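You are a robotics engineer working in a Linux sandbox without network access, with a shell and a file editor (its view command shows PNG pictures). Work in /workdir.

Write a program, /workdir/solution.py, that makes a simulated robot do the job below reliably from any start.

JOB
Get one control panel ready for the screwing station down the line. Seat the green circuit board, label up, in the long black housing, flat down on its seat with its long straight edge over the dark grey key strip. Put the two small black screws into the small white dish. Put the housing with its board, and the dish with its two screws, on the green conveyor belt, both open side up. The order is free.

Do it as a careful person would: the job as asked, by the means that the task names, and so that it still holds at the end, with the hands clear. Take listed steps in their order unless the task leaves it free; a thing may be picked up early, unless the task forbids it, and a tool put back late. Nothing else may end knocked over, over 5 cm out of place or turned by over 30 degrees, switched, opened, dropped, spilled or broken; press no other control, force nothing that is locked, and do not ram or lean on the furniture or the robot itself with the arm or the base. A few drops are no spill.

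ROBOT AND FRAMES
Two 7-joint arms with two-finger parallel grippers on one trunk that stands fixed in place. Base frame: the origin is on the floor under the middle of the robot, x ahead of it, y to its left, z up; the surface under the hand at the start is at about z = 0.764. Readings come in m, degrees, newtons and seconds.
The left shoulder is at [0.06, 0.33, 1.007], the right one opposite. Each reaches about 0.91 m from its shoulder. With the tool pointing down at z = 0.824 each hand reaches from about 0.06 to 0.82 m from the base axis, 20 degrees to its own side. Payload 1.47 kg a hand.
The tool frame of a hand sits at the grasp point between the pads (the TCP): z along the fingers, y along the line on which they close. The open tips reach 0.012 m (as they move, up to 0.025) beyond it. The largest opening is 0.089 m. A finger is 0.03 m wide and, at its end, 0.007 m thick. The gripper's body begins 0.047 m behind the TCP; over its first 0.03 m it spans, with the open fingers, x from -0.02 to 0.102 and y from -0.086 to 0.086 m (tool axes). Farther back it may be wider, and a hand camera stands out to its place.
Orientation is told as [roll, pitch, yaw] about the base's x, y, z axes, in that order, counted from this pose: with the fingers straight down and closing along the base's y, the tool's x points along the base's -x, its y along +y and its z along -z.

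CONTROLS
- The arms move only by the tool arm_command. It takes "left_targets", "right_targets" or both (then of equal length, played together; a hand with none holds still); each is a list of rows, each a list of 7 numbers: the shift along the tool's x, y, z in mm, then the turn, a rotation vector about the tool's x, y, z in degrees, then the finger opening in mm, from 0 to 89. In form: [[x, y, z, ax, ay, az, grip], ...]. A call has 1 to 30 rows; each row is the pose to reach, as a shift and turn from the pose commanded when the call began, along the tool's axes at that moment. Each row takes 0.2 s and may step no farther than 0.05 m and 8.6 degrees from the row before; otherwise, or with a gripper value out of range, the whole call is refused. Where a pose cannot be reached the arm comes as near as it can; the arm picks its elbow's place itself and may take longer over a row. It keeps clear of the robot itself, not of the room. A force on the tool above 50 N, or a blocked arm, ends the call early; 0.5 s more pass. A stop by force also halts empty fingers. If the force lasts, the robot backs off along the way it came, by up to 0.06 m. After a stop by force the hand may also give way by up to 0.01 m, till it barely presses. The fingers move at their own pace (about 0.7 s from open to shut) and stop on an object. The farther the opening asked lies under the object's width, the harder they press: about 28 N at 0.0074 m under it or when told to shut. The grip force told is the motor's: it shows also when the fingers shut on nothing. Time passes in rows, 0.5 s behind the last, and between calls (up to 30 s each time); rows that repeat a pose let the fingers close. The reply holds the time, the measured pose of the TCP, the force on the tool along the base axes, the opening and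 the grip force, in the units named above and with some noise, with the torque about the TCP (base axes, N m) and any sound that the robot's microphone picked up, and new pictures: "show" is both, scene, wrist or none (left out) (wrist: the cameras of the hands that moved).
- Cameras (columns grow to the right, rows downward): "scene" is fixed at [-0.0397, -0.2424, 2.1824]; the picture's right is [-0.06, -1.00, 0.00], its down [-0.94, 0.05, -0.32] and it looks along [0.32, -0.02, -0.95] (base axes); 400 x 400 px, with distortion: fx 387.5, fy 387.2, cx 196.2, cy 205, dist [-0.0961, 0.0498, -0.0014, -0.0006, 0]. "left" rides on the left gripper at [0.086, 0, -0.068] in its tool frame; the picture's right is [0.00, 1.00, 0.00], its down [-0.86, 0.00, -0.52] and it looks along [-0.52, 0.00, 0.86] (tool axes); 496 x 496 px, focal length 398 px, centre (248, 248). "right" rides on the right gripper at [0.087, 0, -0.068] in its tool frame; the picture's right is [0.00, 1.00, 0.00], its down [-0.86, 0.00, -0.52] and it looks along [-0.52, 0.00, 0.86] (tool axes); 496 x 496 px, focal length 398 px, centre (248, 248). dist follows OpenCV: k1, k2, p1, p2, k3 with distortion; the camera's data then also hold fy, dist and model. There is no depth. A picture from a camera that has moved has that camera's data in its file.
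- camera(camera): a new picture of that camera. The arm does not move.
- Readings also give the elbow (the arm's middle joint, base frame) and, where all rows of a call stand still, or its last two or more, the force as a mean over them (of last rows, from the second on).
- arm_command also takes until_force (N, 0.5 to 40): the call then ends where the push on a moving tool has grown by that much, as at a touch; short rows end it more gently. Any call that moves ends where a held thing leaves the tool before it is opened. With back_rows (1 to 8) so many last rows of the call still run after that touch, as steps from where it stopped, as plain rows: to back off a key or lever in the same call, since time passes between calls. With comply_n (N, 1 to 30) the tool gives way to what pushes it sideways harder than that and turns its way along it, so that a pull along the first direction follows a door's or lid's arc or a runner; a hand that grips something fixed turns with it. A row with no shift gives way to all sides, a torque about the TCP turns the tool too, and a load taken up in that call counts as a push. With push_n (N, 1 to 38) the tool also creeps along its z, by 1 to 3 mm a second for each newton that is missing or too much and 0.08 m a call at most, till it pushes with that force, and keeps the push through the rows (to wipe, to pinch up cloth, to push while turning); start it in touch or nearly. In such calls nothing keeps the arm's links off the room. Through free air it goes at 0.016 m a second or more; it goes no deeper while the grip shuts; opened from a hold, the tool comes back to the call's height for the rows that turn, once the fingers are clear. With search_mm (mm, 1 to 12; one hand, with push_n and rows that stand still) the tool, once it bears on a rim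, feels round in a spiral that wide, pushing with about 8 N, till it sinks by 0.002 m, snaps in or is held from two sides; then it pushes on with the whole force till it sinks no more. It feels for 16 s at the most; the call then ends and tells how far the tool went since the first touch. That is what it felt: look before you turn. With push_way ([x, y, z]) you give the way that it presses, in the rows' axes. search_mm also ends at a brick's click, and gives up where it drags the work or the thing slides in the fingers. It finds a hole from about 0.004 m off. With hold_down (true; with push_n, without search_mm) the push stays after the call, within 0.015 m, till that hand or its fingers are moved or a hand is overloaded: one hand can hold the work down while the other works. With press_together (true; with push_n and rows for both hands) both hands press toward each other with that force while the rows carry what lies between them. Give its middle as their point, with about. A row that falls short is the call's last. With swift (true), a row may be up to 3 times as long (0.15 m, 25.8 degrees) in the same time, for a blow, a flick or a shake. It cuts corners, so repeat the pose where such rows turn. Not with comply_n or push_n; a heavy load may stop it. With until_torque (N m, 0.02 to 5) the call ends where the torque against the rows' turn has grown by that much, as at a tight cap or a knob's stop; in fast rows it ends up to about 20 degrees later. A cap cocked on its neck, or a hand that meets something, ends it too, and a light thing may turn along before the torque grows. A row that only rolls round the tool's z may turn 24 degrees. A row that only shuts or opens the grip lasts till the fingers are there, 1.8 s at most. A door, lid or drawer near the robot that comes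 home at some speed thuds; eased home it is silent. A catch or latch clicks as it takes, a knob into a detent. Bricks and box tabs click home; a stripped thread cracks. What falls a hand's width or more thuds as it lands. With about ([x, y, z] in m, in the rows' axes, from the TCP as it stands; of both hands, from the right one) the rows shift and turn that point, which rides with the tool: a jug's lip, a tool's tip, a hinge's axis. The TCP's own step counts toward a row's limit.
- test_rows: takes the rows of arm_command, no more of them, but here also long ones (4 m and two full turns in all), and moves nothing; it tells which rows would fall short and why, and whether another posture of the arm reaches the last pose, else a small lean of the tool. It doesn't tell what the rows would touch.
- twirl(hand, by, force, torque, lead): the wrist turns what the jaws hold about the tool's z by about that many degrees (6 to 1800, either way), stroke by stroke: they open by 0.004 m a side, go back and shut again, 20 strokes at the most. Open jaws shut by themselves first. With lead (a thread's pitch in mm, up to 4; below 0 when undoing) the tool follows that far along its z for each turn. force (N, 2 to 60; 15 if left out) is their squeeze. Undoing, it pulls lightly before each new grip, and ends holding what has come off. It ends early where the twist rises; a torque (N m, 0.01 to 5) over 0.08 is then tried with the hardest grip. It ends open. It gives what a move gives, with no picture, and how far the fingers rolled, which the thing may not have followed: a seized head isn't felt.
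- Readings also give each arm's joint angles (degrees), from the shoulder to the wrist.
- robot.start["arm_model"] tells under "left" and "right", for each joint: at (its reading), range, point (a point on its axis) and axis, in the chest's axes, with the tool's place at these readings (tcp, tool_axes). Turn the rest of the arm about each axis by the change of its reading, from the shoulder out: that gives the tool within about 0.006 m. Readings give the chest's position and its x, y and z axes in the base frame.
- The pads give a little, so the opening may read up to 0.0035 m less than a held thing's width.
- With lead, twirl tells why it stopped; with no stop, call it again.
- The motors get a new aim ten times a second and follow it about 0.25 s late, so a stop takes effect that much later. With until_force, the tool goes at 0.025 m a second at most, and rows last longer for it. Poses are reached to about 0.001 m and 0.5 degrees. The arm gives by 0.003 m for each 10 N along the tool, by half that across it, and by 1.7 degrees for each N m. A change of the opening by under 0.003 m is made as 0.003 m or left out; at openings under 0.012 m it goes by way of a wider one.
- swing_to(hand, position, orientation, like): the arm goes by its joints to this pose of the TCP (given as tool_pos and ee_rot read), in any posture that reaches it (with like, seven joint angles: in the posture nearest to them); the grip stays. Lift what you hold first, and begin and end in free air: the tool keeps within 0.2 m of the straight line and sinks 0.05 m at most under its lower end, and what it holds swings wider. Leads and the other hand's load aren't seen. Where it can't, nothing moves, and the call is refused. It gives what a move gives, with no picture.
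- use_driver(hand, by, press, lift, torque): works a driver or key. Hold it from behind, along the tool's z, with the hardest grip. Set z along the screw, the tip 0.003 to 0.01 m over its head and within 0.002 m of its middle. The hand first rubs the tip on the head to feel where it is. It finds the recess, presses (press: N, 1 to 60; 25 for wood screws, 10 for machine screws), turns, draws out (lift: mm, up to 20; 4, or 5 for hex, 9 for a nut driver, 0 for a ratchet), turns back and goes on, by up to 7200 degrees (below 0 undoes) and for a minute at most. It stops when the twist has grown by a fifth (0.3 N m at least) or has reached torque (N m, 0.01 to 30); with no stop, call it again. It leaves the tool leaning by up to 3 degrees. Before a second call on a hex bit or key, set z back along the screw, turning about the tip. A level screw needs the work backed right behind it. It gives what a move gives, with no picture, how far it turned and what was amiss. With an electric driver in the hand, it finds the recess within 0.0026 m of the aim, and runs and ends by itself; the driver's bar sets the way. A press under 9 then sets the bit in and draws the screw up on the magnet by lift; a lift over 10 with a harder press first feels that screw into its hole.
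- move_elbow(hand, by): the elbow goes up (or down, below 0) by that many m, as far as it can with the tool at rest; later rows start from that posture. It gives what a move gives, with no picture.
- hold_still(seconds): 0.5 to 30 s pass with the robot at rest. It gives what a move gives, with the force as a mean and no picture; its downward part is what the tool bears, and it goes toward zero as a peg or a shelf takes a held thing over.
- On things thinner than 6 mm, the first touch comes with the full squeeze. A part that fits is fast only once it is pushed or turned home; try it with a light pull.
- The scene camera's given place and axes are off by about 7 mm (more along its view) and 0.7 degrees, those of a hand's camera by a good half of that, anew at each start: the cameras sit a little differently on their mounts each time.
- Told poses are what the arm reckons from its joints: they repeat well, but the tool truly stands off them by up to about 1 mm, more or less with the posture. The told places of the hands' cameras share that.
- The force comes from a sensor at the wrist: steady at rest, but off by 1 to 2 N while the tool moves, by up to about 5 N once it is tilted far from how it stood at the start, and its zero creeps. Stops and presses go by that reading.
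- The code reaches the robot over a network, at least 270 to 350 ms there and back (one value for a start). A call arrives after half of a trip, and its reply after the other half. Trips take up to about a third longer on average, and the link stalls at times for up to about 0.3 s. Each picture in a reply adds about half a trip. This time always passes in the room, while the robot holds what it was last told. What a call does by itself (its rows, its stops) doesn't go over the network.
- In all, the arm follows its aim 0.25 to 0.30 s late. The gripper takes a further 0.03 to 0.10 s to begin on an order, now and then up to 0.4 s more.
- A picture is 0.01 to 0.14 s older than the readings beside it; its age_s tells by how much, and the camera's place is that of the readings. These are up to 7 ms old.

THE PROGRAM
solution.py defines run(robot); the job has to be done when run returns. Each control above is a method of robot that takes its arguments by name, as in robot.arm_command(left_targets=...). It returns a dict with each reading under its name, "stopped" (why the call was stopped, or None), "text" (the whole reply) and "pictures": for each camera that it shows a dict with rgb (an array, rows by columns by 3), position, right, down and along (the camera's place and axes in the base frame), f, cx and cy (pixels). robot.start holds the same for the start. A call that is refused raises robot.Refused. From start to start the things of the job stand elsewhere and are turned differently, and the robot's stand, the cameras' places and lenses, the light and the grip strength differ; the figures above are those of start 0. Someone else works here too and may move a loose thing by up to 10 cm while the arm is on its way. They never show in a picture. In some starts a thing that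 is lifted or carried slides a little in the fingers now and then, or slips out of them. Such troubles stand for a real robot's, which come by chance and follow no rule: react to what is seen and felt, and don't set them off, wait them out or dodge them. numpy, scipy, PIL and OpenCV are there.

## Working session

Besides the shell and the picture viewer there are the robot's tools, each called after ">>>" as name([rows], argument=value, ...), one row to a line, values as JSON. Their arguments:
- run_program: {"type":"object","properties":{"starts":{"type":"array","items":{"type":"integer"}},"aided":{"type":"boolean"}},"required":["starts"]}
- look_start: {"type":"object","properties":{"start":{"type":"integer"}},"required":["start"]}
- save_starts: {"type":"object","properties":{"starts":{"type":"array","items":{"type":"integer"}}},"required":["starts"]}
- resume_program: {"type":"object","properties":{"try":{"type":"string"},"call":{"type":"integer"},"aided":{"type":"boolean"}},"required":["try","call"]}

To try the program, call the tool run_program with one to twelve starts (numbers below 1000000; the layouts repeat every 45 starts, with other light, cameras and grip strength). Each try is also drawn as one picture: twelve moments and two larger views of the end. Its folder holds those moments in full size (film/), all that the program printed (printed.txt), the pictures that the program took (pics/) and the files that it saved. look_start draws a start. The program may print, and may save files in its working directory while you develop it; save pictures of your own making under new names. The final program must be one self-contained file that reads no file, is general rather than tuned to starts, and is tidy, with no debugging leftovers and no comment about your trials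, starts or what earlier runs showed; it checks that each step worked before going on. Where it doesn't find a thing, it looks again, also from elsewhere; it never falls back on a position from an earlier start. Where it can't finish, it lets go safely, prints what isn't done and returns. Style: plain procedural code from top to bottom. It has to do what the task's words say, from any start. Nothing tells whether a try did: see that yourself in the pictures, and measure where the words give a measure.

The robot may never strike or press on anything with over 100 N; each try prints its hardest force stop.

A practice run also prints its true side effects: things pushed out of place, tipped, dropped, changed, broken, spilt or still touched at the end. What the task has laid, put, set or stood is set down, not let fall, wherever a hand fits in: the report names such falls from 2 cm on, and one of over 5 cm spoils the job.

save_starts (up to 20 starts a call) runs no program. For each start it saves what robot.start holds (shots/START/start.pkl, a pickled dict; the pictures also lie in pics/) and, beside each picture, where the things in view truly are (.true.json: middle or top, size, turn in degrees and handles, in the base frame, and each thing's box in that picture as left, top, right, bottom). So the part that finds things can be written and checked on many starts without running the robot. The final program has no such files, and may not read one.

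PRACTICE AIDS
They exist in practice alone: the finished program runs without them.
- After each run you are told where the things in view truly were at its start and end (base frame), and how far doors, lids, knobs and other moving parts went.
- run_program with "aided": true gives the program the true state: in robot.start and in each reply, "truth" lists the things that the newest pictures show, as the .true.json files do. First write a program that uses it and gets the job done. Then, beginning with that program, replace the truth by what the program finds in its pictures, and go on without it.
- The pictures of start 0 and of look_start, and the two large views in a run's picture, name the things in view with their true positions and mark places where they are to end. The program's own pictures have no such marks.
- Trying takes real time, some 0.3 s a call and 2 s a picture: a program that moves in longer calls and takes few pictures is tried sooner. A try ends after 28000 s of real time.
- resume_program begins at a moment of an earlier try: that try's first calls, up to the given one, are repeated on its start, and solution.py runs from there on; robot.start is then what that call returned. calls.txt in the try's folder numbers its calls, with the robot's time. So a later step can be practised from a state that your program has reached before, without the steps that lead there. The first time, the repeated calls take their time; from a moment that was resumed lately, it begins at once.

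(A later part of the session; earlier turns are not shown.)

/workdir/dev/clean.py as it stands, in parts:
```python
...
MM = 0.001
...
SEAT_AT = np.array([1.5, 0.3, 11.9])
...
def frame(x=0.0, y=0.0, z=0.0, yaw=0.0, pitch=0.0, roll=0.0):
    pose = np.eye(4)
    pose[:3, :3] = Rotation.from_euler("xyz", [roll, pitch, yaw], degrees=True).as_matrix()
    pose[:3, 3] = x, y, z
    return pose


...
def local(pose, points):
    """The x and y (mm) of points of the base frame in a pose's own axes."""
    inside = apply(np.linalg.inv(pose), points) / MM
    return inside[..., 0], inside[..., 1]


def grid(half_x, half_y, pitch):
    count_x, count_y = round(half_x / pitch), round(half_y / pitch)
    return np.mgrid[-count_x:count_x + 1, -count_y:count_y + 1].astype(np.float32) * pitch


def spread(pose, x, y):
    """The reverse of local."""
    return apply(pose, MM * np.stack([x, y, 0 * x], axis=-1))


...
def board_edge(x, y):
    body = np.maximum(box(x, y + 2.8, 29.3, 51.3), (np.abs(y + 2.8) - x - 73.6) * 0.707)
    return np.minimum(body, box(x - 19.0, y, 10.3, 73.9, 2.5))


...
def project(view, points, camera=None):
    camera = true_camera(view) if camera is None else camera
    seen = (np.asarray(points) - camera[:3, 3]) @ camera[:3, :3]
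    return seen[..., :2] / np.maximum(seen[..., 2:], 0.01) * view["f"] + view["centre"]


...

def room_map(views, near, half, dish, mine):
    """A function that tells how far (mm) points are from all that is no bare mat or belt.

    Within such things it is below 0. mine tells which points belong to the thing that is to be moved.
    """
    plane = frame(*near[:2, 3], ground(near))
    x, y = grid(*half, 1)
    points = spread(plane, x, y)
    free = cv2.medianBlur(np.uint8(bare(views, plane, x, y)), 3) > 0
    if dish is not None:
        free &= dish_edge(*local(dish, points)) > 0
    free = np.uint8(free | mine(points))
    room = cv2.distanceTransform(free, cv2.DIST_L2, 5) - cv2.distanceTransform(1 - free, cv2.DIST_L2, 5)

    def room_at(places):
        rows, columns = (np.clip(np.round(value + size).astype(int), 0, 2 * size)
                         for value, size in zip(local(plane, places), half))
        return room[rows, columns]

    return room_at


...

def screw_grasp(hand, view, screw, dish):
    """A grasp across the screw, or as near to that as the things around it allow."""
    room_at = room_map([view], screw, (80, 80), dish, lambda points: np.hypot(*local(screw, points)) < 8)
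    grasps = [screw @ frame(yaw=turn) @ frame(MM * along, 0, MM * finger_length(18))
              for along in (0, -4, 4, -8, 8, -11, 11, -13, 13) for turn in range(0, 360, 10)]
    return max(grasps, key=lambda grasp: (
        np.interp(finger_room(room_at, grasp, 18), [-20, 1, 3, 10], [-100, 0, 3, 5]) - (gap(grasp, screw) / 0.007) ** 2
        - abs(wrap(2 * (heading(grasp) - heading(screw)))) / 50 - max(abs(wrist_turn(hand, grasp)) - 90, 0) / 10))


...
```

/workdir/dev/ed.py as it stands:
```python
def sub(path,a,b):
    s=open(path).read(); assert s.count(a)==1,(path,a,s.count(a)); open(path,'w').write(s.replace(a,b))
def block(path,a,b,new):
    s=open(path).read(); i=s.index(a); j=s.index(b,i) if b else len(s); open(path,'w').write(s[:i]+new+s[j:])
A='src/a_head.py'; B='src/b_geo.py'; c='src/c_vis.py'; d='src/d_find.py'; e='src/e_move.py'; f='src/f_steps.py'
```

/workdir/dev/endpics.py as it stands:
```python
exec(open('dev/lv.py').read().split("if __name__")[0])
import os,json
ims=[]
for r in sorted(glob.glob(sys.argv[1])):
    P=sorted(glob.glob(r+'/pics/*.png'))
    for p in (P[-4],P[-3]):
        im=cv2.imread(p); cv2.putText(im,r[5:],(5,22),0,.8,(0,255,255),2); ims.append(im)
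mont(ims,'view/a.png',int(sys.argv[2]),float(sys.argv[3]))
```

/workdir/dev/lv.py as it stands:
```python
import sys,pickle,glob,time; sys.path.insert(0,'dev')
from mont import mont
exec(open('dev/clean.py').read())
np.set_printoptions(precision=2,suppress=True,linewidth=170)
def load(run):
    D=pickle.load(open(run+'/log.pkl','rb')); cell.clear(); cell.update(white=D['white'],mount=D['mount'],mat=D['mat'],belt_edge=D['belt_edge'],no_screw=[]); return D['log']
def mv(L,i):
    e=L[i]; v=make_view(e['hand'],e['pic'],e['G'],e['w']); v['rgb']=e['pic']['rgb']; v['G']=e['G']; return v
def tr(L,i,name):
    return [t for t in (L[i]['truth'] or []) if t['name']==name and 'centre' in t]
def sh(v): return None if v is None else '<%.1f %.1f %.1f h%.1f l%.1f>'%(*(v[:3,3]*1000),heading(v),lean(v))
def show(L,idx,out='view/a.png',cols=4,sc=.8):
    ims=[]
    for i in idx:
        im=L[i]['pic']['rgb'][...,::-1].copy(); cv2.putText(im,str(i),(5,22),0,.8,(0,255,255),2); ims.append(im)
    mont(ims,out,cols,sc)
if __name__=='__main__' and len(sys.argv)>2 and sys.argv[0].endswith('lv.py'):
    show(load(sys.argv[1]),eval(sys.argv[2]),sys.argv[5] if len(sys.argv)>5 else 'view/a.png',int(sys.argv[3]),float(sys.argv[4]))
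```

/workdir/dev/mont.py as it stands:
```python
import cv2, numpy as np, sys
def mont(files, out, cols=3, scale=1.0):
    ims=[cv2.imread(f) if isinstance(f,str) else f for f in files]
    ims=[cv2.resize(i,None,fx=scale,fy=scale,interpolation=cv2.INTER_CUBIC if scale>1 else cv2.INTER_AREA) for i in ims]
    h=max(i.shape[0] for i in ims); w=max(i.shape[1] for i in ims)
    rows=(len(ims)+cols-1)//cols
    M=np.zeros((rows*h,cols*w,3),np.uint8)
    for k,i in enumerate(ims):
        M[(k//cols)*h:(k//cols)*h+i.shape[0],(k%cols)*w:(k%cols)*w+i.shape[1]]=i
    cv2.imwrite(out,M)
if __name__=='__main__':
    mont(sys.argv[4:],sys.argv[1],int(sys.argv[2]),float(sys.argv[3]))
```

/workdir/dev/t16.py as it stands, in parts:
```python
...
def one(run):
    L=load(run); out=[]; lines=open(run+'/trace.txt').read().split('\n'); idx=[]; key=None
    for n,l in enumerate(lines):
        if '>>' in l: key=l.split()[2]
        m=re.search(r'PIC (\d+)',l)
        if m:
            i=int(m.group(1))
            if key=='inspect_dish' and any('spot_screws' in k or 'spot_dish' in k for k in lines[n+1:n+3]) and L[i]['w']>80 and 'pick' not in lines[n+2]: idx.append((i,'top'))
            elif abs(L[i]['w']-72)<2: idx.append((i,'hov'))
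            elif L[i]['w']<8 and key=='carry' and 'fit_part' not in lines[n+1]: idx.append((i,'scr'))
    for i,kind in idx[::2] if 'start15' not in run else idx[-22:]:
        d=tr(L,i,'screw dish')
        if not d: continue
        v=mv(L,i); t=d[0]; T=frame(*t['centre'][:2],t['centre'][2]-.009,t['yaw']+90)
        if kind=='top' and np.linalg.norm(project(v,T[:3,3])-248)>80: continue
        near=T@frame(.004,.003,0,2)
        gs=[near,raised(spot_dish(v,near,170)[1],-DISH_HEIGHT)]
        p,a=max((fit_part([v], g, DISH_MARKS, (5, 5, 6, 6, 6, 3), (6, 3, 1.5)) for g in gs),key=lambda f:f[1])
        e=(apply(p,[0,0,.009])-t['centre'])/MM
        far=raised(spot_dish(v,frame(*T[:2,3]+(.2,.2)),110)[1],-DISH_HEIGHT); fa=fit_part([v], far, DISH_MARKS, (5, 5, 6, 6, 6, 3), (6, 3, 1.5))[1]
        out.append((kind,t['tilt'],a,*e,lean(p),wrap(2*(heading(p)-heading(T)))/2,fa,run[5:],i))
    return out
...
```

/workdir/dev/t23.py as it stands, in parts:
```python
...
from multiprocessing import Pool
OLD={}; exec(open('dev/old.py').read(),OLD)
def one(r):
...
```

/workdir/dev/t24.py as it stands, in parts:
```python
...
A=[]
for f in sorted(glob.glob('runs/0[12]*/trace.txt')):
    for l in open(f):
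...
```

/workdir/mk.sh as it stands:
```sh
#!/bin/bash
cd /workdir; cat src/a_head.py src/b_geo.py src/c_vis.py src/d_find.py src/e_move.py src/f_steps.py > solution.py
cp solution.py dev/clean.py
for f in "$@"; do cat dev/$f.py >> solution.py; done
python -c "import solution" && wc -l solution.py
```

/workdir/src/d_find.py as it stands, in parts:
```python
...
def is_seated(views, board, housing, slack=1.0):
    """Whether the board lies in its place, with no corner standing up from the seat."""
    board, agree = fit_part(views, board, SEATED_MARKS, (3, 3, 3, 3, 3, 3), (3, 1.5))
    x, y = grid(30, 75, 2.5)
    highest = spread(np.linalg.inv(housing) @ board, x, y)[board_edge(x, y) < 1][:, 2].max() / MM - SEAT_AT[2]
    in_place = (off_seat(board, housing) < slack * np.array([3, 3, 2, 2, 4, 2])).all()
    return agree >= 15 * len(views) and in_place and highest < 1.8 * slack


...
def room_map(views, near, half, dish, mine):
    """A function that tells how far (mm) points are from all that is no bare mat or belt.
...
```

View /workdir/view/a.png

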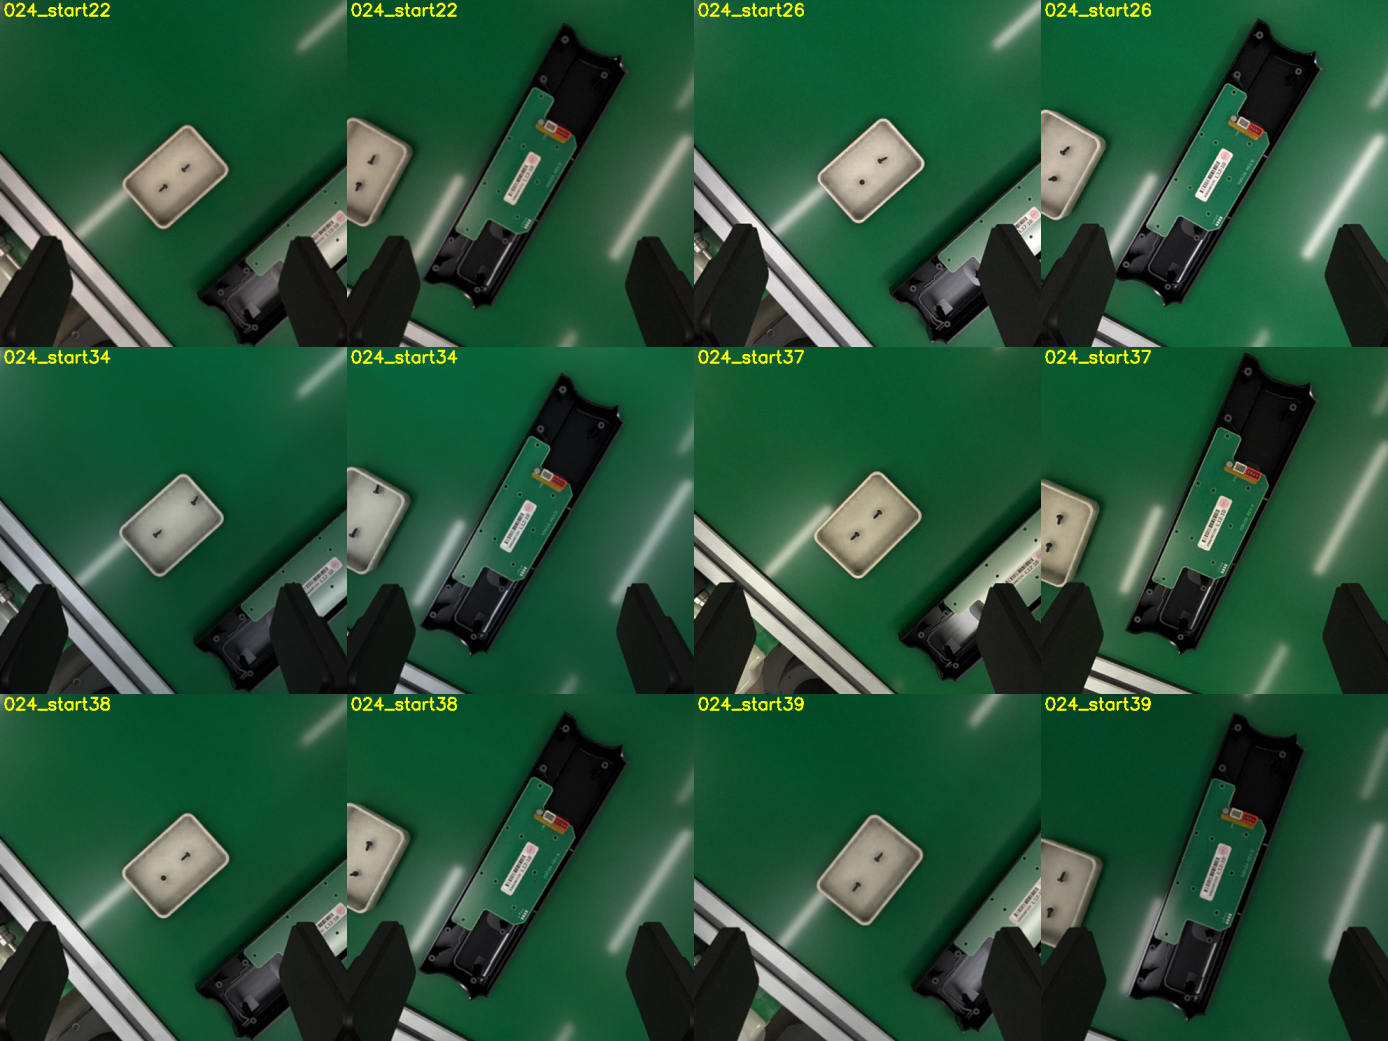

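```bash
cd /workdir && cat > dev/t25.py <<'E'
exec(open('dev/lv.py').read().split("if __name__")[0])
ims=[]
for r,i,S,G in (('runs/024_start39',22,frame(.5689,-.0418,.76,140.7),frame(.5652,-.0432,.76,20.7)),):
    L=load(r); v=mv(L,i); x,y=grid(70,70,0.3); P=frame(*S[:3,3])
    pix=project(v,spread(P,-x,-y)).astype(np.float32)
    im=cv2.remap(v['rgb'],pix,None,cv2.INTER_LINEAR)[...,::-1].copy()
    room_at=room_map([v],S,(80,80),None,lambda p:np.hypot(*local(S,p))<8)
    R=room_at(spread(P,-x,-y)); im2=im.copy(); im2[R<0]=im2[R<0]//2+np.uint8((0,0,120))
    u,w=local(G,spread(P,-x,-y)); F=(np.abs(u)<15)&(np.abs(w)>9)&(np.abs(w)<17); im2[F]=im2[F]//2+np.uint8((120,0,0))
    ims+=[im,im2,L[23]['pic']['rgb'][:467,:467,::-1].copy()]
mont(ims,'view/a.png',3,1.0)
E
python dev/t25.py
```

```text
(no output)
```

View /workdir/view/a.png

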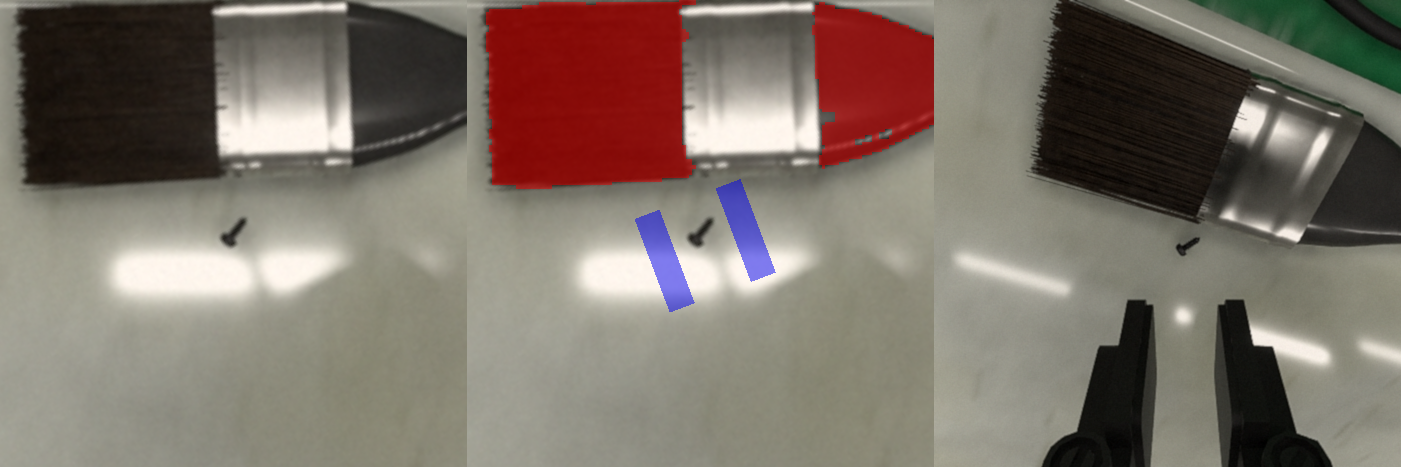

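```bash
cd /workdir && cp dev/clean.py dev/old.py && cat > /tmp/e13.py <<'E'
exec(open('dev/ed.py').read())
sub(d,'''def room_map(views''','''def clearance(free):
    return cv2.distanceTransform(free, cv2.DIST_L2, 5) - cv2.distanceTransform(1 - free, cv2.DIST_L2, 5)


def room_map(views''')
sub(d,'''    room = cv2.distanceTransform(free, cv2.DIST_L2, 5) - cv2.distanceTransform(1 - free, cv2.DIST_L2, 5)
''','''    # Bare metal looks like the mat, so narrow gaps between things count for little.
    wide = np.minimum(*(cv2.morphologyEx(free, cv2.MORPH_OPEN, np.ones(shape)) for shape in ((1, 47), (47, 1))))
    room, sure = clearance(free), clearance(wide)
    room = np.minimum(room, np.maximum(sure, 0.1 * sure) + np.clip(room / 5, 0, 1.5))
''')
E
python /tmp/e13.py && ./mk.sh dbg && cat > dev/t25.py <<'E'
exec(open('dev/lv.py').read().split("if __name__")[0])
import re
OLD={}; exec(open('dev/old.py').read(),OLD)
ims=[]; n=0
def P_(s): a=[float(q) for q in re.findall(r'-?[\d.]+',s)]; return frame(a[0]/1e3,a[1]/1e3,a[2]/1e3,a[3])
for r in sorted(glob.glob('runs/01[0237]*')+glob.glob('runs/02[34]*')):
    try: L=load(r)
    except Exception: continue
    OLD['cell'].update(cell); i=None
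    for l in open(r+'/trace.txt'):
        m=re.search(r'PIC (\d+)',l)
        if m: i=int(m[1])
        m=re.search(r'>> pick_screw (\w+) (<.*?>) (<.*?>) (<.*?>)',l)
        if not m: continue
        hand,S,D=m[1],P_(m[2]),P_(m[4]); v=mv(L,i); n+=1
        G0,G=OLD['screw_grasp'](hand,v,S,D),screw_grasp(hand,v,S,D)
        if np.allclose(G0,G): continue
        x,y=grid(50,50,0.4); P=frame(*S[:3,3])
        pix=project(v,spread(P,-x,-y)).astype(np.float32)
        im=cv2.remap(v['rgb'],pix,None,cv2.INTER_LINEAR)[...,::-1].copy()
        for g,c in ((G0,(0,0,120)),(G,(120,0,0))):
            u,w=local(g,spread(P,-x,-y)); F=(np.abs(u)<15)&(np.abs(w)>9)&(np.abs(w)<17); im[F]=im[F]//2+np.uint8(c)
        cv2.putText(im,r[5:],(3,12),0,.4,(0,255,255),1); ims.append(im)
print(n,len(ims))
mont(ims,'view/a.png',5,1.0)
E
python dev/t25.py
```

```text
1291 solution.py
72 3
```

View /workdir/view/a.png

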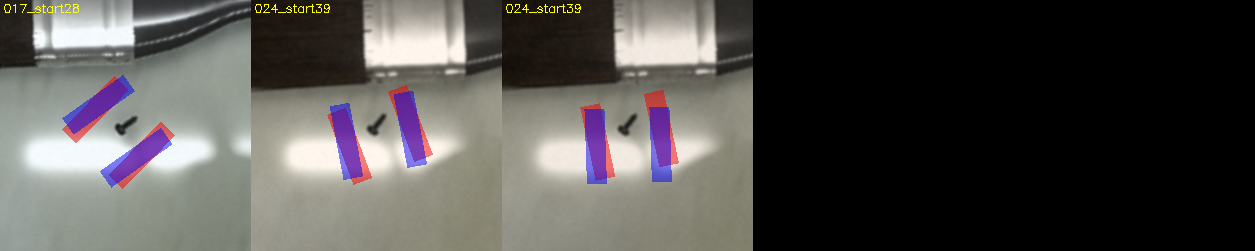

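>>> run_program(starts=[40,41,42,43,44], aided=true)

```text
start 40: the program ran to its end; ended at 291 s after 141 calls; force stops 0; side effects: none; picture: runs/025_start40/film.png
truly, at the start (base frame, m): circuit board middle [0.5, 0.147, 0.765], turned -147.0 degrees; board seat top [0.471, -0.248, 0.772], turned -90.0 degrees; screw dish top [0.623, -0.401, 0.762], turned 11.0 degrees; panel housing middle [0.469, -0.249, 0.775], turned -90.0 degrees; conveyor belt middle [0.335, -0.786, 0.728], turned -90.0 degrees; screw dish middle [0.623, -0.401, 0.769], turned 11.0 degrees; screwdriver bit middle [0.516, -0.478, 0.771], turned to -0.0 degrees (shut 0.0, open 360.0); silicone key strip middle [0.49, -0.249, 0.767], turned -90.0 degrees; torque ring middle [0.549, -0.478, 0.771], turned to -0.0 degrees (shut -90.0, open 90.0); screwdriver trigger middle [0.608, -0.48, 0.795], turned to -0.0 degrees (shut 0.0, open 9.0)
truly, at the end (base frame, m): circuit board middle [0.333, -0.715, 0.781], turned -90.0 degrees; board seat top [0.333, -0.715, 0.776], turned -90.0 degrees; screw dish top [0.461, -0.645, 0.766], turned -90.0 degrees; panel housing middle [0.331, -0.716, 0.779], turned -90.0 degrees; conveyor belt middle [0.335, -0.786, 0.728], turned -90.0 degrees; screw dish middle [0.461, -0.645, 0.773], turned -90.0 degrees; silicone key strip middle [0.352, -0.716, 0.771], turned -90.0 degrees; screwdriver bit middle [0.516, -0.478, 0.771], turned to -0.0 degrees (shut 0.0, open 360.0); lot card middle [0.466, 0.3, 0.761], turned -90.0 degrees; torque ring middle [0.549, -0.478, 0.771], turned to -0.0 degrees (shut -90.0, open 90.0); screwdriver trigger middle [0.608, -0.48, 0.795], turned to -0.0 degrees (shut 0.0, open 9.0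); silicone key strip middle [0.593, 0.333, 0.768], turned -3.0 degrees; silicone key strip middle [0.589, 0.311, 0.768], turned -3.0 degrees; key strip tray middle [0.59, 0.3, 0.771], turned -92.0 degrees; electric screwdriver middle [0.643, -0.478, 0.771], turned -90.0 degrees; silicone key strip middle [0.593, 0.289, 0.768], turned -1.0 degrees
truly, parts that move: screwdriver bit turns from 0 (shut) to 360 (open) degrees: -0 at the start, -0 to -0 on the way, -0 at the end; torque ring turns from -90 (shut) to 90 (open) degrees: -0 at the start, -0 to -0 on the way, -0 at the end; screwdriver trigger turns from 0 (shut) to 9 (open) degrees: -0 at the start, -0 to -0 on the way, -0 at the end; direction switch slides from -5 (shut) to 5 (open) mm: 5 at the start, 5 to 5 on the way, 5 at the end; tester power switch turns from -12 (shut) to 12 (open) degrees: -12 at the start, -12 to -12 on the way, -12 at the end; test button slides from 0 (shut) to 4 (open) mm: -0 at the start, -0 to -0 on the way, -0 at the end; tester lid turns from 0 (shut) to 100 (open) degrees: -0 at the start, -0 to -0 on the way, -0 at the end; screwdriver speed dial turns from -45 (shut) to 45 (open) degrees: 45 at the start, 45 to 45 on the way, 45 at the end
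The panel and its screws are on the belt.
t 290.4 pics 32

start 41: the program ran to its end; ended at 340 s after 167 calls; force stops 0; side effects: none; picture: runs/025_start41/film.png
truly, at the start (base frame, m): circuit board middle [0.358, -0.019, 0.765], turned 82.0 degrees; board seat top [0.371, -0.248, 0.772], turned -90.0 degrees; small black screw middle [0.576, -0.41, 0.762], turned 129.0 degrees; screw dish top [0.507, -0.321, 0.762], turned -58.0 degrees; small black screw middle [0.573, -0.375, 0.762], turned -11.0 degrees; panel housing middle [0.369, -0.249, 0.775], turned -90.0 degrees; conveyor belt middle [0.235, -0.786, 0.728], turned -90.0 degrees; screw dish middle [0.507, -0.321, 0.769], turned -58.0 degrees; screwdriver trigger middle [0.508, -0.48, 0.795], turned to -0.0 degrees (shut 0.0, open 9.0); torque ring middle [0.449, -0.478, 0.771], turned to -0.0 degrees (shut -90.0, open 90.0); screwdriver bit middle [0.416, -0.478, 0.771], turned to -0.0 degrees (shut 0.0, open 360.0); electric screwdriver middle [0.543, -0.478, 0.771], turned -90.0 degrees; broad dust brush middle [0.611, -0.04, 0.768], turned 92.0 degrees; direction switch middle [0.615, -0.485, 0.791], slid to 0.005 (shut -0.005, open 0.005); silicone key strip middle [0.39, -0.249, 0.767], turned -90.0 degrees; screwdriver cord middle [0.724, -0.194, 0.757]
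truly, at the end (base frame, m): circuit board middle [0.243, -0.708, 0.781], turned -90.0 degrees; board seat top [0.243, -0.709, 0.776], turned -90.0 degrees; small black screw middle [0.371, -0.623, 0.77], turned 156.0 degrees; screw dish top [0.371, -0.638, 0.766], turned -89.0 degrees; small black screw middle [0.371, -0.654, 0.77], turned -22.0 degrees; panel housing middle [0.241, -0.71, 0.779], turned -90.0 degrees; conveyor belt middle [0.235, -0.786, 0.728], turned -90.0 degrees; screw dish middle [0.371, -0.638, 0.773], turned -89.0 degrees; screwdriver bit middle [0.416, -0.478, 0.771], turned to -0.0 degrees (shut 0.0, open 360.0); torque ring middle [0.449, -0.478, 0.771], turned to -0.0 degrees (shut -90.0, open 90.0); screwdriver trigger middle [0.508, -0.48, 0.795], turned to -0.0 degrees (shut 0.0, open 9.0); lot card middle [0.366, 0.3, 0.761], turned -90.0 degrees; silicone key strip middle [0.262, -0.71, 0.771], turned -90.0 degrees; silicone key strip middle [0.493, 0.333, 0.768], turned -3.0 degrees; silicone key strip middle [0.489, 0.311, 0.768], turned -3.0 degrees; electric screwdriver middle [0.543, -0.478, 0.771], turned -90.0 degrees
truly, parts that move: screwdriver trigger turns from 0 (shut) to 9 (open) degrees: -0 at the start, -0 to -0 on the way, -0 at the end; torque ring turns from -90 (shut) to 90 (open) degrees: -0 at the start, -0 to -0 on the way, -0 at the end; screwdriver bit turns from 0 (shut) to 360 (open) degrees: -0 at the start, -0 to -0 on the way, -0 at the end; direction switch slides from -5 (shut) to 5 (open) mm: 5 at the start, 5 to 5 on the way, 5 at the end; tester power switch turns from -12 (shut) to 12 (open) degrees: -12 at the start, -12 to -12 on the way, -12 at the end; test button slides from 0 (shut)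 to 4 (open) mm: -0 at the start, -0 to -0 on the way, -0 at the end; tester lid turns from 0 (shut) to 100 (open) degrees: -0 at the start, -0 to -0 on the way, -0 at the end; screwdriver speed dial turns from -45 (shut) to 45 (open) degrees: 45 at the start, 45 to 45 on the way, 45 at the end
Setback: the fingers did not get hold of the board
The panel and its screws are on the belt.
t 339.8 pics 41

start 42: the program ran to its end; ended at 353 s after 170 calls; force stops 0; side effects: none; picture: runs/025_start42/film.png
truly, at the start (base frame, m): circuit board middle [0.477, 0.001, 0.765], turned 95.0 degrees; board seat top [0.471, -0.248, 0.772], turned -90.0 degrees; screw dish top [0.683, -0.344, 0.762], turned 167.0 degrees; small black screw middle [0.615, -0.26, 0.762], turned -28.0 degrees; panel housing middle [0.469, -0.249, 0.775], turned -90.0 degrees; conveyor belt middle [0.335, -0.786, 0.728], turned -90.0 degrees; screw dish middle [0.683, -0.344, 0.769], turned 167.0 degrees; screwdriver bit middle [0.516, -0.478, 0.771], turned to -0.0 degrees (shut 0.0, open 360.0); torque ring middle [0.549, -0.478, 0.771], turned to -0.0 degrees (shut -90.0, open 90.0); screwdriver trigger middle [0.608, -0.48, 0.795], turned to -0.0 degrees (shut 0.0, open 9.0); electric screwdriver middle [0.643, -0.478, 0.771], turned -90.0 degrees; silicone key strip middle [0.49, -0.249, 0.767], turned -90.0 degrees; broad dust brush middle [0.711, -0.04, 0.768], turned 92.0 degrees; direction switch middle [0.715, -0.485, 0.791], slid to 0.005 (shut -0.005, open 0.005); silicone key strip middle [0.587, 0.267, 0.768], turned -2.0 degrees
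truly, at the end (base frame, m): circuit board middle [0.334, -0.716, 0.781], turned -90.0 degrees; board seat top [0.334, -0.717, 0.776], turned -90.0 degrees; screw dish top [0.463, -0.648, 0.766], turned 90.0 degrees; small black screw middle [0.463, -0.631, 0.77], turned 176.0 degrees; panel housing middle [0.332, -0.718, 0.779], turned -90.0 degrees; conveyor belt middle [0.335, -0.786, 0.728], turned -90.0 degrees; screw dish middle [0.463, -0.648, 0.773], turned 90.0 degrees; silicone key strip middle [0.354, -0.718, 0.771], turned -90.0 degrees; screwdriver bit middle [0.516, -0.478, 0.771], turned to -0.0 degrees (shut 0.0, open 360.0); lot card middle [0.466, 0.3, 0.761], turned -90.0 degrees; torque ring middle [0.549, -0.478, 0.771], turned to -0.0 degrees (shut -90.0, open 90.0); screwdriver trigger middle [0.608, -0.48, 0.795], turned to -0.0 degrees (shut 0.0, open 9.0); key strip tray middle [0.59, 0.3, 0.771], turned -92.0 degrees; silicone key strip middle [0.593, 0.289, 0.768], turned -1.0 degrees; electric screwdriver middle [0.643, -0.478, 0.771], turned -90.0 degrees; silicone key strip middle [0.587, 0.267, 0.768], turned -2.0 degrees
truly, parts that move: screwdriver bit turns from 0 (shut) to 360 (open) degrees: -0 at the start, -0 to -0 on the way, -0 at the end; torque ring turns from -90 (shut) to 90 (open) degrees: -0 at the start, -0 to -0 on the way, -0 at the end; screwdriver trigger turns from 0 (shut) to 9 (open) degrees: -0 at the start, -0 to -0 on the way, -0 at the end; direction switch slides from -5 (shut) to 5 (open) mm: 5 at the start, 5 to 5 on the way, 5 at the end; tester power switch turns from -12 (shut) to 12 (open) degrees: -12 at the start, -12 to -12 on the way, -12 at the end; test button slides from 0 (shut) to 4 (open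) mm: -0 at the start, -0 to -0 on the way, -0 at the end; tester lid turns from 0 (shut) to 100 (open) degrees: -0 at the start, -0 to -0 on the way, -0 at the end; counter reset button slides from 0 (shut) to 4 (open) mm: -0 at the start, -0 to -0 on the way, -0 at the end
Setback: the right hand was stopped in row 6 (right hand): the held thing left the tool; the commanded pose is now the measured one
The panel and its screws are on the belt.
t 352.5 pics 42

start 43: the program ran to its end; ended at 281 s after 139 calls; force stops 0; side effects: none; picture: runs/025_start43/film.png
truly, at the start (base frame, m): circuit board middle [0.495, 0.138, 0.765], turned -78.0 degrees; board seat top [0.471, -0.248, 0.772], turned -90.0 degrees; small black screw middle [0.517, 0.003, 0.762], turned 156.0 degrees; screw dish top [0.617, -0.137, 0.762], turned 134.0 degrees; small black screw middle [0.498, -0.077, 0.762], turned 88.0 degrees; panel housing middle [0.469, -0.249, 0.775], turned -90.0 degrees; conveyor belt middle [0.335, -0.786, 0.728], turned -90.0 degrees; screw dish middle [0.617, -0.137, 0.769], turned 134.0 degrees; screwdriver bit middle [0.516, -0.478, 0.771], turned to -0.0 degrees (shut 0.0, open 360.0); torque ring middle [0.549, -0.478, 0.771], turned to -0.0 degrees (shut -90.0, open 90.0); screwdriver trigger middle [0.608, -0.48, 0.795], turned to -0.0 degrees (shut 0.0, open 9.0); electric screwdriver middle [0.643, -0.478, 0.771], turned -90.0 degrees; silicone key strip middle [0.49, -0.249, 0.767], turned -90.0 degrees; silicone key strip middle [0.587, 0.267, 0.768], turned -2.0 degrees; lot card middle [0.466, 0.3, 0.761], turned -90.0 degrees; broad dust brush middle [0.711, -0.04, 0.768], turned 92.0 degrees
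truly, at the end (base frame, m): circuit board middle [0.332, -0.714, 0.781], turned -90.0 degrees; board seat top [0.332, -0.714, 0.776], turned -90.0 degrees; small black screw middle [0.463, -0.627, 0.77], turned -4.0 degrees; screw dish top [0.462, -0.642, 0.766], turned 91.0 degrees; small black screw middle [0.462, -0.657, 0.77], turned -24.0 degrees; panel housing middle [0.33, -0.715, 0.779], turned -90.0 degrees; conveyor belt middle [0.335, -0.786, 0.728], turned -90.0 degrees; screw dish middle [0.462, -0.642, 0.773], turned 91.0 degrees; screwdriver bit middle [0.516, -0.478, 0.771], turned to -0.0 degrees (shut 0.0, open 360.0); lot card middle [0.466, 0.3, 0.761], turned -90.0 degrees; torque ring middle [0.549, -0.478, 0.771], turned to -0.0 degrees (shut -90.0, open 90.0); screwdriver trigger middle [0.608, -0.48, 0.795], turned to -0.0 degrees (shut 0.0, open 9.0); silicone key strip middle [0.593, 0.333, 0.768], turned -3.0 degrees; silicone key strip middle [0.589, 0.311, 0.768], turned -3.0 degrees; key strip tray middle [0.59, 0.3, 0.771], turned -92.0 degrees; silicone key strip middle [0.593, 0.289, 0.768], turned -1.0 degrees
truly, parts that move: screwdriver bit turns from 0 (shut) to 360 (open) degrees: -0 at the start, -0 to -0 on the way, -0 at the end; torque ring turns from -90 (shut) to 90 (open) degrees: -0 at the start, -0 to -0 on the way, -0 at the end; screwdriver trigger turns from 0 (shut) to 9 (open) degrees: -0 at the start, -0 to -0 on the way, -0 at the end; tester power switch turns from -12 (shut) to 12 (open) degrees: -12 at the start, -12 to -12 on the way, -12 at the end; direction switch slides from -5 (shut) to 5 (open) mm: 5 at the start, 5 to 5 on the way, 5 at the end; screwdriver speed dial turns from -45 (shut) to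 45 (open) degrees: 45 at the start, 45 to 45 on the way, 45 at the end; test button slides from 0 (shut) to 4 (open) mm: -0 at the start, -0 to -0 on the way, -0 at the end
The panel and its screws are on the belt.
t 280.4 pics 32

start 44: the program ran to its end; ended at 544 s after 259 calls; force stops 0; side effects: none; picture: runs/025_start44/film.png
truly, at the start (base frame, m): circuit board middle [0.636, 0.183, 0.765], turned -3.0 degrees; board seat top [0.521, -0.248, 0.772], turned -90.0 degrees; small black screw middle [0.625, -0.141, 0.762], turned 164.0 degrees; screw dish top [0.616, -0.281, 0.762], turned 172.0 degrees; small black screw middle [0.496, -0.077, 0.762], turned -30.0 degrees; panel housing middle [0.519, -0.249, 0.775], turned -90.0 degrees; conveyor belt middle [0.385, -0.786, 0.728], turned -90.0 degrees; screw dish middle [0.616, -0.281, 0.769], turned 172.0 degrees; broad dust brush middle [0.761, -0.04, 0.768], turned 92.0 degrees; silicone key strip middle [0.637, 0.267, 0.768], turned -2.0 degrees; silicone key strip middle [0.54, -0.249, 0.767], turned -90.0 degrees; lot card middle [0.516, 0.3, 0.761], turned -90.0 degrees; silicone key strip middle [0.643, 0.289, 0.768], turned -1.0 degrees; key strip tray middle [0.64, 0.3, 0.771], turned -92.0 degrees; silicone key strip middle [0.639, 0.311, 0.768], turned -3.0 degrees; screwdriver bit middle [0.566, -0.478, 0.771], turned to -0.0 degrees (shut 0.0, open 360.0)
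truly, at the end (base frame, m): circuit board middle [0.374, -0.712, 0.781], turned -89.0 degrees; board seat top [0.375, -0.712, 0.776], turned -90.0 degrees; screw dish top [0.503, -0.64, 0.766], turned 90.0 degrees; panel housing middle [0.373, -0.713, 0.779], turned -90.0 degrees; conveyor belt middle [0.385, -0.786, 0.728], turned -90.0 degrees; screw dish middle [0.503, -0.64, 0.773], turned 90.0 degrees; screwdriver bit middle [0.566, -0.478, 0.771], turned to -0.0 degrees (shut 0.0, open 360.0); lot card middle [0.516, 0.3, 0.761], turned -90.0 degrees; torque ring middle [0.599, -0.478, 0.771], turned to -0.0 degrees (shut -90.0, open 90.0); screwdriver trigger middle [0.658, -0.48, 0.795], turned to -0.0 degrees (shut 0.0, open 9.0); silicone key strip middle [0.643, 0.333, 0.768], turned -3.0 degrees; silicone key strip middle [0.639, 0.311, 0.768], turned -3.0 degrees; key strip tray middle [0.64, 0.3, 0.771], turned -92.0 degrees; silicone key strip middle [0.643, 0.289, 0.768], turned -1.0 degrees; silicone key strip middle [0.637, 0.267, 0.768], turned -2.0 degrees; electric screwdriver middle [0.693, -0.478, 0.771], turned -90.0 degrees
truly, parts that move: screwdriver bit turns from 0 (shut) to 360 (open) degrees: -0 at the start, -0 to -0 on the way, -0 at the end; torque ring turns from -90 (shut) to 90 (open) degrees: -0 at the start, -0 to -0 on the way, -0 at the end; screwdriver trigger turns from 0 (shut) to 9 (open) degrees: -0 at the start, -0 to -0 on the way, -0 at the end; direction switch slides from -5 (shut) to 5 (open) mm: 5 at the start, 5 to 5 on the way, 5 at the end; test button slides from 0 (shut) to 4 (open) mm: -0 at the start, -0 to -0 on the way, -0 at the end; tester lid turns from 0 (shut) to 100 (open) degrees: -0 at the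 start, -0 to -0 on the way, -0 at the end; tester power switch turns from -12 (shut) to 12 (open) degrees: -12 at the start, -12 to -12 on the way, -12 at the end; screwdriver speed dial turns from -45 (shut) to 45 (open) degrees: 45 at the start, 45 to 45 on the way, 45 at the end
Setback: the fingers did not get hold of the screw
Setback: the right hand was stopped in row 11 (right hand): the held thing left the tool; the commanded pose is now the measured one
Setback: the board is not seated in the housing
The panel and its screws are on the belt.
t 543.4 pics 72
```

```bash
cd /workdir && grep -E 'SEAT|!!|>> (pick|press|ship|seat|survey|take|bring)|grip right 0|lower' runs/025_start44/trace.txt | cut -c1-170; echo; grep -B14 -A3 'did not get hold' runs/025_start41/trace.txt | cut -c1-170 | head -24; python dev/endpics.py 'runs/025*' 4 0.7
```

```text
   6.9 >> survey 0
  38.0 >> seat_board {..}
  38.0 >> bring_board_nearer {..}
  65.2 >> pick_board left <634.0 184.0 760.0 h88.0 l0.0>
  78.9    lower left <686.8 175.0 788.6 h86.2 l0.0> 0.003 -> 0.5
  80.0 >> take left board <636.8 183.3 760.0 h86.2 l0.0> 0 4.5 10
  90.8    lower left <585.9 29.8 789.7 h28.4 l0.4> 0.01 -> 0.569
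 101.7 >> pick_board right <568.0 77.0 760.0 h28.0 l0.0>
 114.1    lower right <583.6 30.9 788.6 h27.5 l0.0> 0.003 -> -0.3
 115.2 >> take right board <564.7 78.0 760.0 h27.5 l0.0> 0 4.5 10
 116.9    grip right 0 7.2 24.1
 131.1    lower right <514.3 -298.0 801.5 h0.2 l0.7> 0.004 -> 0.0207
 132.2    SEAT [11.63 -2.53 23.4   0.77 -6.4  -1.07] 19 False
 143.2    lower right <513.5 -297.6 801.2 h-0.0 l0.9> 0.004 -> 0.172
 144.3    SEAT [ 0.46  0.8  12.02  0.07 -0.24  0.06] 23 True
 165.0    SEAT [ 0.7   0.09 11.81  0.31 -0.43 -0.  ] 140 True
 165.0 >> ship_housing {..}
 184.0    lower right <517.3 -245.9 783.4 h-90.6 l0.1> 0 -> 0.092
 185.1 >> take right housing <517.3 -245.9 759.4 h-0.6 l0.1> 50 65 74
 200.6    lower right <372.9 -708.6 788.5 h-89.6 l0.3> 0.025 -> 3.11
 214.6 >> pick_screw right <623.1 -140.4 760.0 h77.7 l0.0> <623.1 -140.4 784.7 h77.7 l0.0> <614.3 -279.4 759.3 h81.4 l0.0>
 226.4    lower right <623.8 -141.0 784.7 h77.7 l0.0> 0.005 -> -0.1
 227.5 >> take right screw <623.1 -140.4 760.0 h77.7 l0.0> 0 1.8 12
 229.0    grip right 0 0.0 19.8
 230.5 !! take Setback('the fingers did not get hold of the screw')
 230.5 !! pick_screw Setback('the fingers did not get hold of the screw')
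 230.5 !! fill_dish Setback('the fingers did not get hold of the screw')
 236.4 >> survey 1
 266.5    SEAT [ 1.14  0.21 12.18  0.    1.32  0.06] 126 True
 280.4 >> pick_screw right <494.9 -74.5 760.0 h82.0 l0.0> <494.9 -74.5 784.7 h82.0 l0.0> <614.2 -279.2 759.3 h81.4 l0.0>
 291.6    lower right <495.5 -73.9 784.7 h82.0 l0.0> 0.005 -> 0
 292.7 >> take right screw <494.9 -74.5 760.0 h82.0 l0.0> 0 1.8 12
 294.2    grip right 0 5.2 22.3
 298.4 !! carry Setback('the right hand was stopped in row 11 (right hand): the held thing left the tool; the commanded pose is now the measured one')
 298.4 !! put_screw_in_dish Setback('the right hand was stopped in row 11 (right hand): the held thing left the tool; the commanded pose is now the measured one')
 298.4 !! fill_dish Setback('the right hand was stopped in row 11 (right hand): the held thing left the tool; the commanded pose is now the measured one')
 306.5 >> survey 2
 337.5    SEAT [ 0.94  0.17 11.86 -0.24  1.84  0.07] 131 True
 350.1 >> pick_screw right <617.1 -225.9 760.0 h74.7 l0.0> <618.2 -222.1 784.7 h74.7 l0.0> <614.2 -279.1 759.3 h81.4 l0.0>
 361.7    lower right <618.6 -222.0 784.7 h74.7 l0.0> 0.005 -> -0.3
 362.8 >> take right screw <617.1 -225.9 760.0 h74.7 l0.0> 0 1.8 12
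 364.5    grip right 0 5.2 22.2
 375.3    lower right <629.1 -281.6 787.3 h-8.5 l0.0> 0.004 -> 0.949
 391.4 >> pick_screw right <538.9 -161.3 760.0 h46.3 l0.0> <538.9 -161.3 784.7 h46.3 l0.0> <614.5 -279.3 759.5 h81.4 l0.0>
 402.6    lower right <539.6 -160.9 784.7 h46.3 l0.0> 0.005 -> -0.2
 403.7 >> take right screw <538.9 -161.3 760.0 h46.3 l0.0> 0 1.8 12
 405.4    grip right 0 5.2 22.5
 415.2    lower right <599.4 -277.6 787.1 h-8.6 l0.0> 0.004 -> 0.894
 426.0 >> ship_dish {..}
 440.0    lower right <614.3 -279.5 783.3 h-8.6 l0.1> 0 -> 0.0259
 440.0 >> take right dish <614.2 -279.5 759.8 h81.4 l0.1> 45 55 64
 454.8    lower right <502.8 -638.4 788.1 h-89.6 l0.3> 0.025 -> -0.026
 476.5    SEAT [ 1.    0.14 12.39 -0.09  2.48  0.1 ] 128 False
 482.0 >> survey 3
 511.6    SEAT [ 1.07  0.03 11.67 -0.13 -0.26  0.1 ] 139 True
 520.2 >> ship_dish {..}
 538.3    SEAT [ 1.02  0.12 12.19 -0.05  1.83  0.04] 130 True

  37.4    spot_screws -> []
  37.4    spot_screws -> [[<571.8 -372.2 760.0 h108.5 l0.0> 28.5] [<575.6 -406.8 760.0 h85.5 l0.0> 27.5]]
  37.4    spot_screws -> []
  37.4    loose_screws -> [<575.6 -406.8 760.0 h85.5 l0.0> <571.8 -372.2 760.0 h108.5 l0.0>]
  37.4 >> seat_board {..}
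  37.4 >> pick_board right <348.0 -16.0 760.0 h172.0 l0.0>
  47.3    grip right 22 21.6 0.1
  51.9    PIC 7 right <359.9 32.8 859.6 h172.1 l0.1> w21.6 [  50    8    1  126    0   46 -122]
  51.9    spot_board -> <358.4 -17.5 760.0 h172.0 l0.0>
  51.9    fit_part -> [<357.2 -17.3 760.3 h171.6 l0.4> 60]
  57.1    lower right <369.6 31.9 788.6 h171.6 l0.0> 0.003 -> -3.2
  58.2 >> take right board <357.2 -17.3 760.0 h171.6 l0.0> 0 4.5 10
  59.7    grip right 0 0.0 16.2
  61.5    grip right 22 22.0 0.0
  61.5 !! take Setback('the fingers did not get hold of the board')
  61.5 !! pick_board Setback('the fingers did not get hold of the board')
  61.5 !! seat_board Setback('the fingers did not get hold of the board')
  65.3    grip right 89 88.8 0.0
  68.7 >> survey 1
  74.3    PIC 8 right <541.6 80.0 1037.3 h-0.1 l31.0> w88.8 [ 56  14 -11  96 -26  50  60]
```

View /workdir/view/a.png

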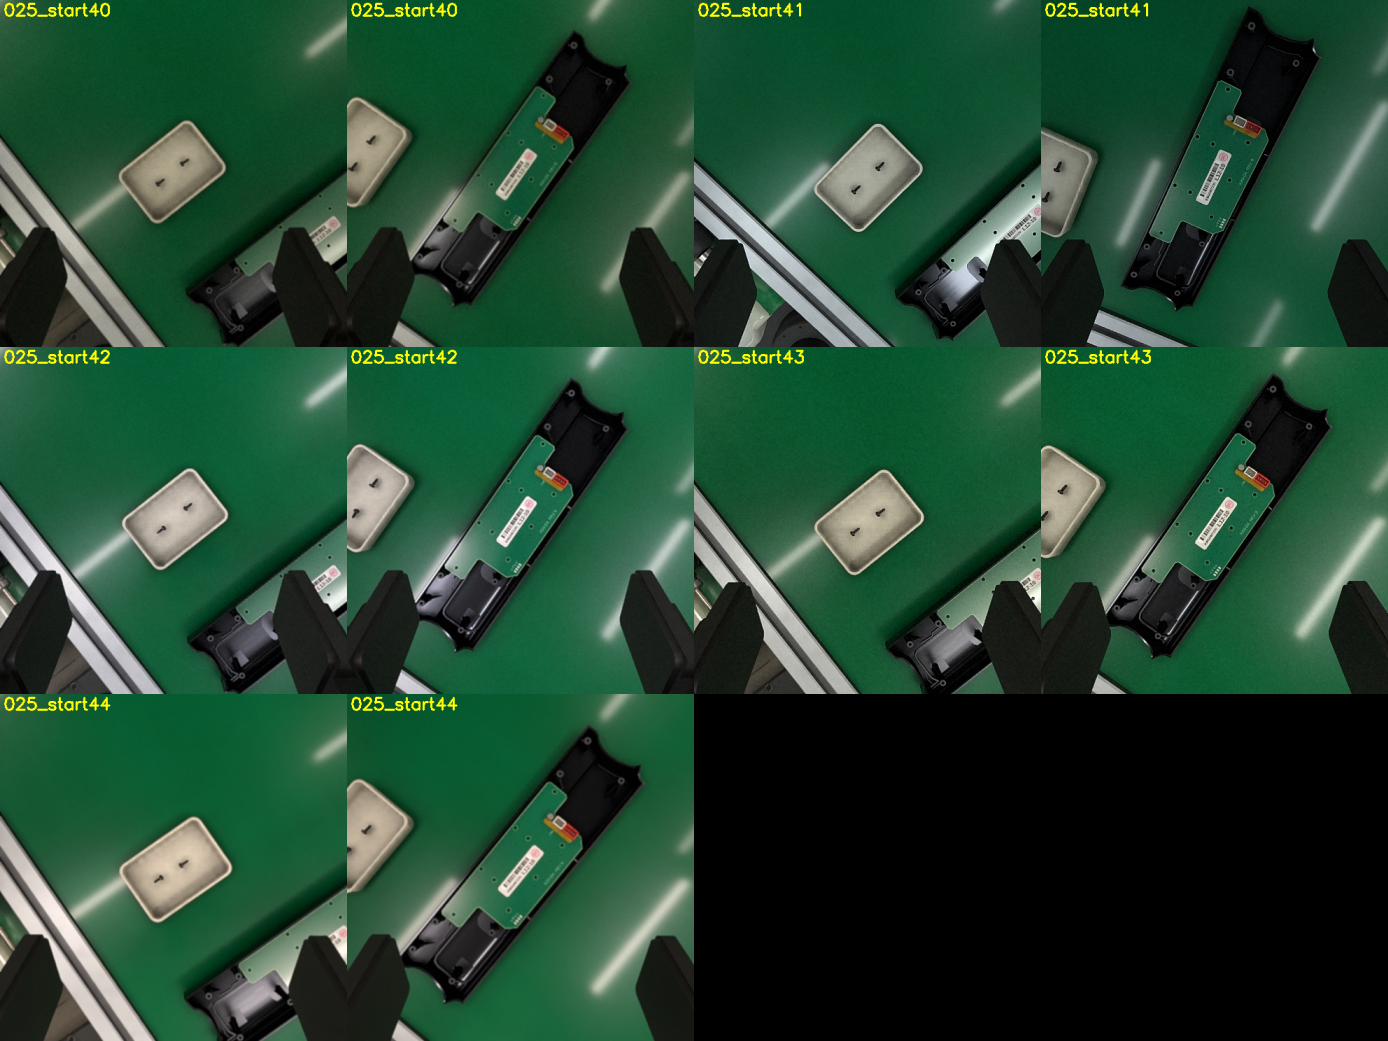

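```bash
cd /workdir && cat > /tmp/e14.py <<'E'
exec(open('dev/ed.py').read())
sub(d,'''    x, y = grid(30, 75, 2.5)
    highest = spread(np.linalg.inv(housing) @ board, x, y)[board_edge(x, y) < 1][:, 2].max() / MM - SEAT_AT[2]
''','''    highest = spread(np.linalg.inv(housing) @ board, *grid(15, 75, 15))[..., 2].max() / MM - SEAT_AT[2]
''')
sub(d,'with no corner standing up','with neither end standing up')
E
python /tmp/e14.py && ./mk.sh dbg
```

```text
1290 solution.py
```

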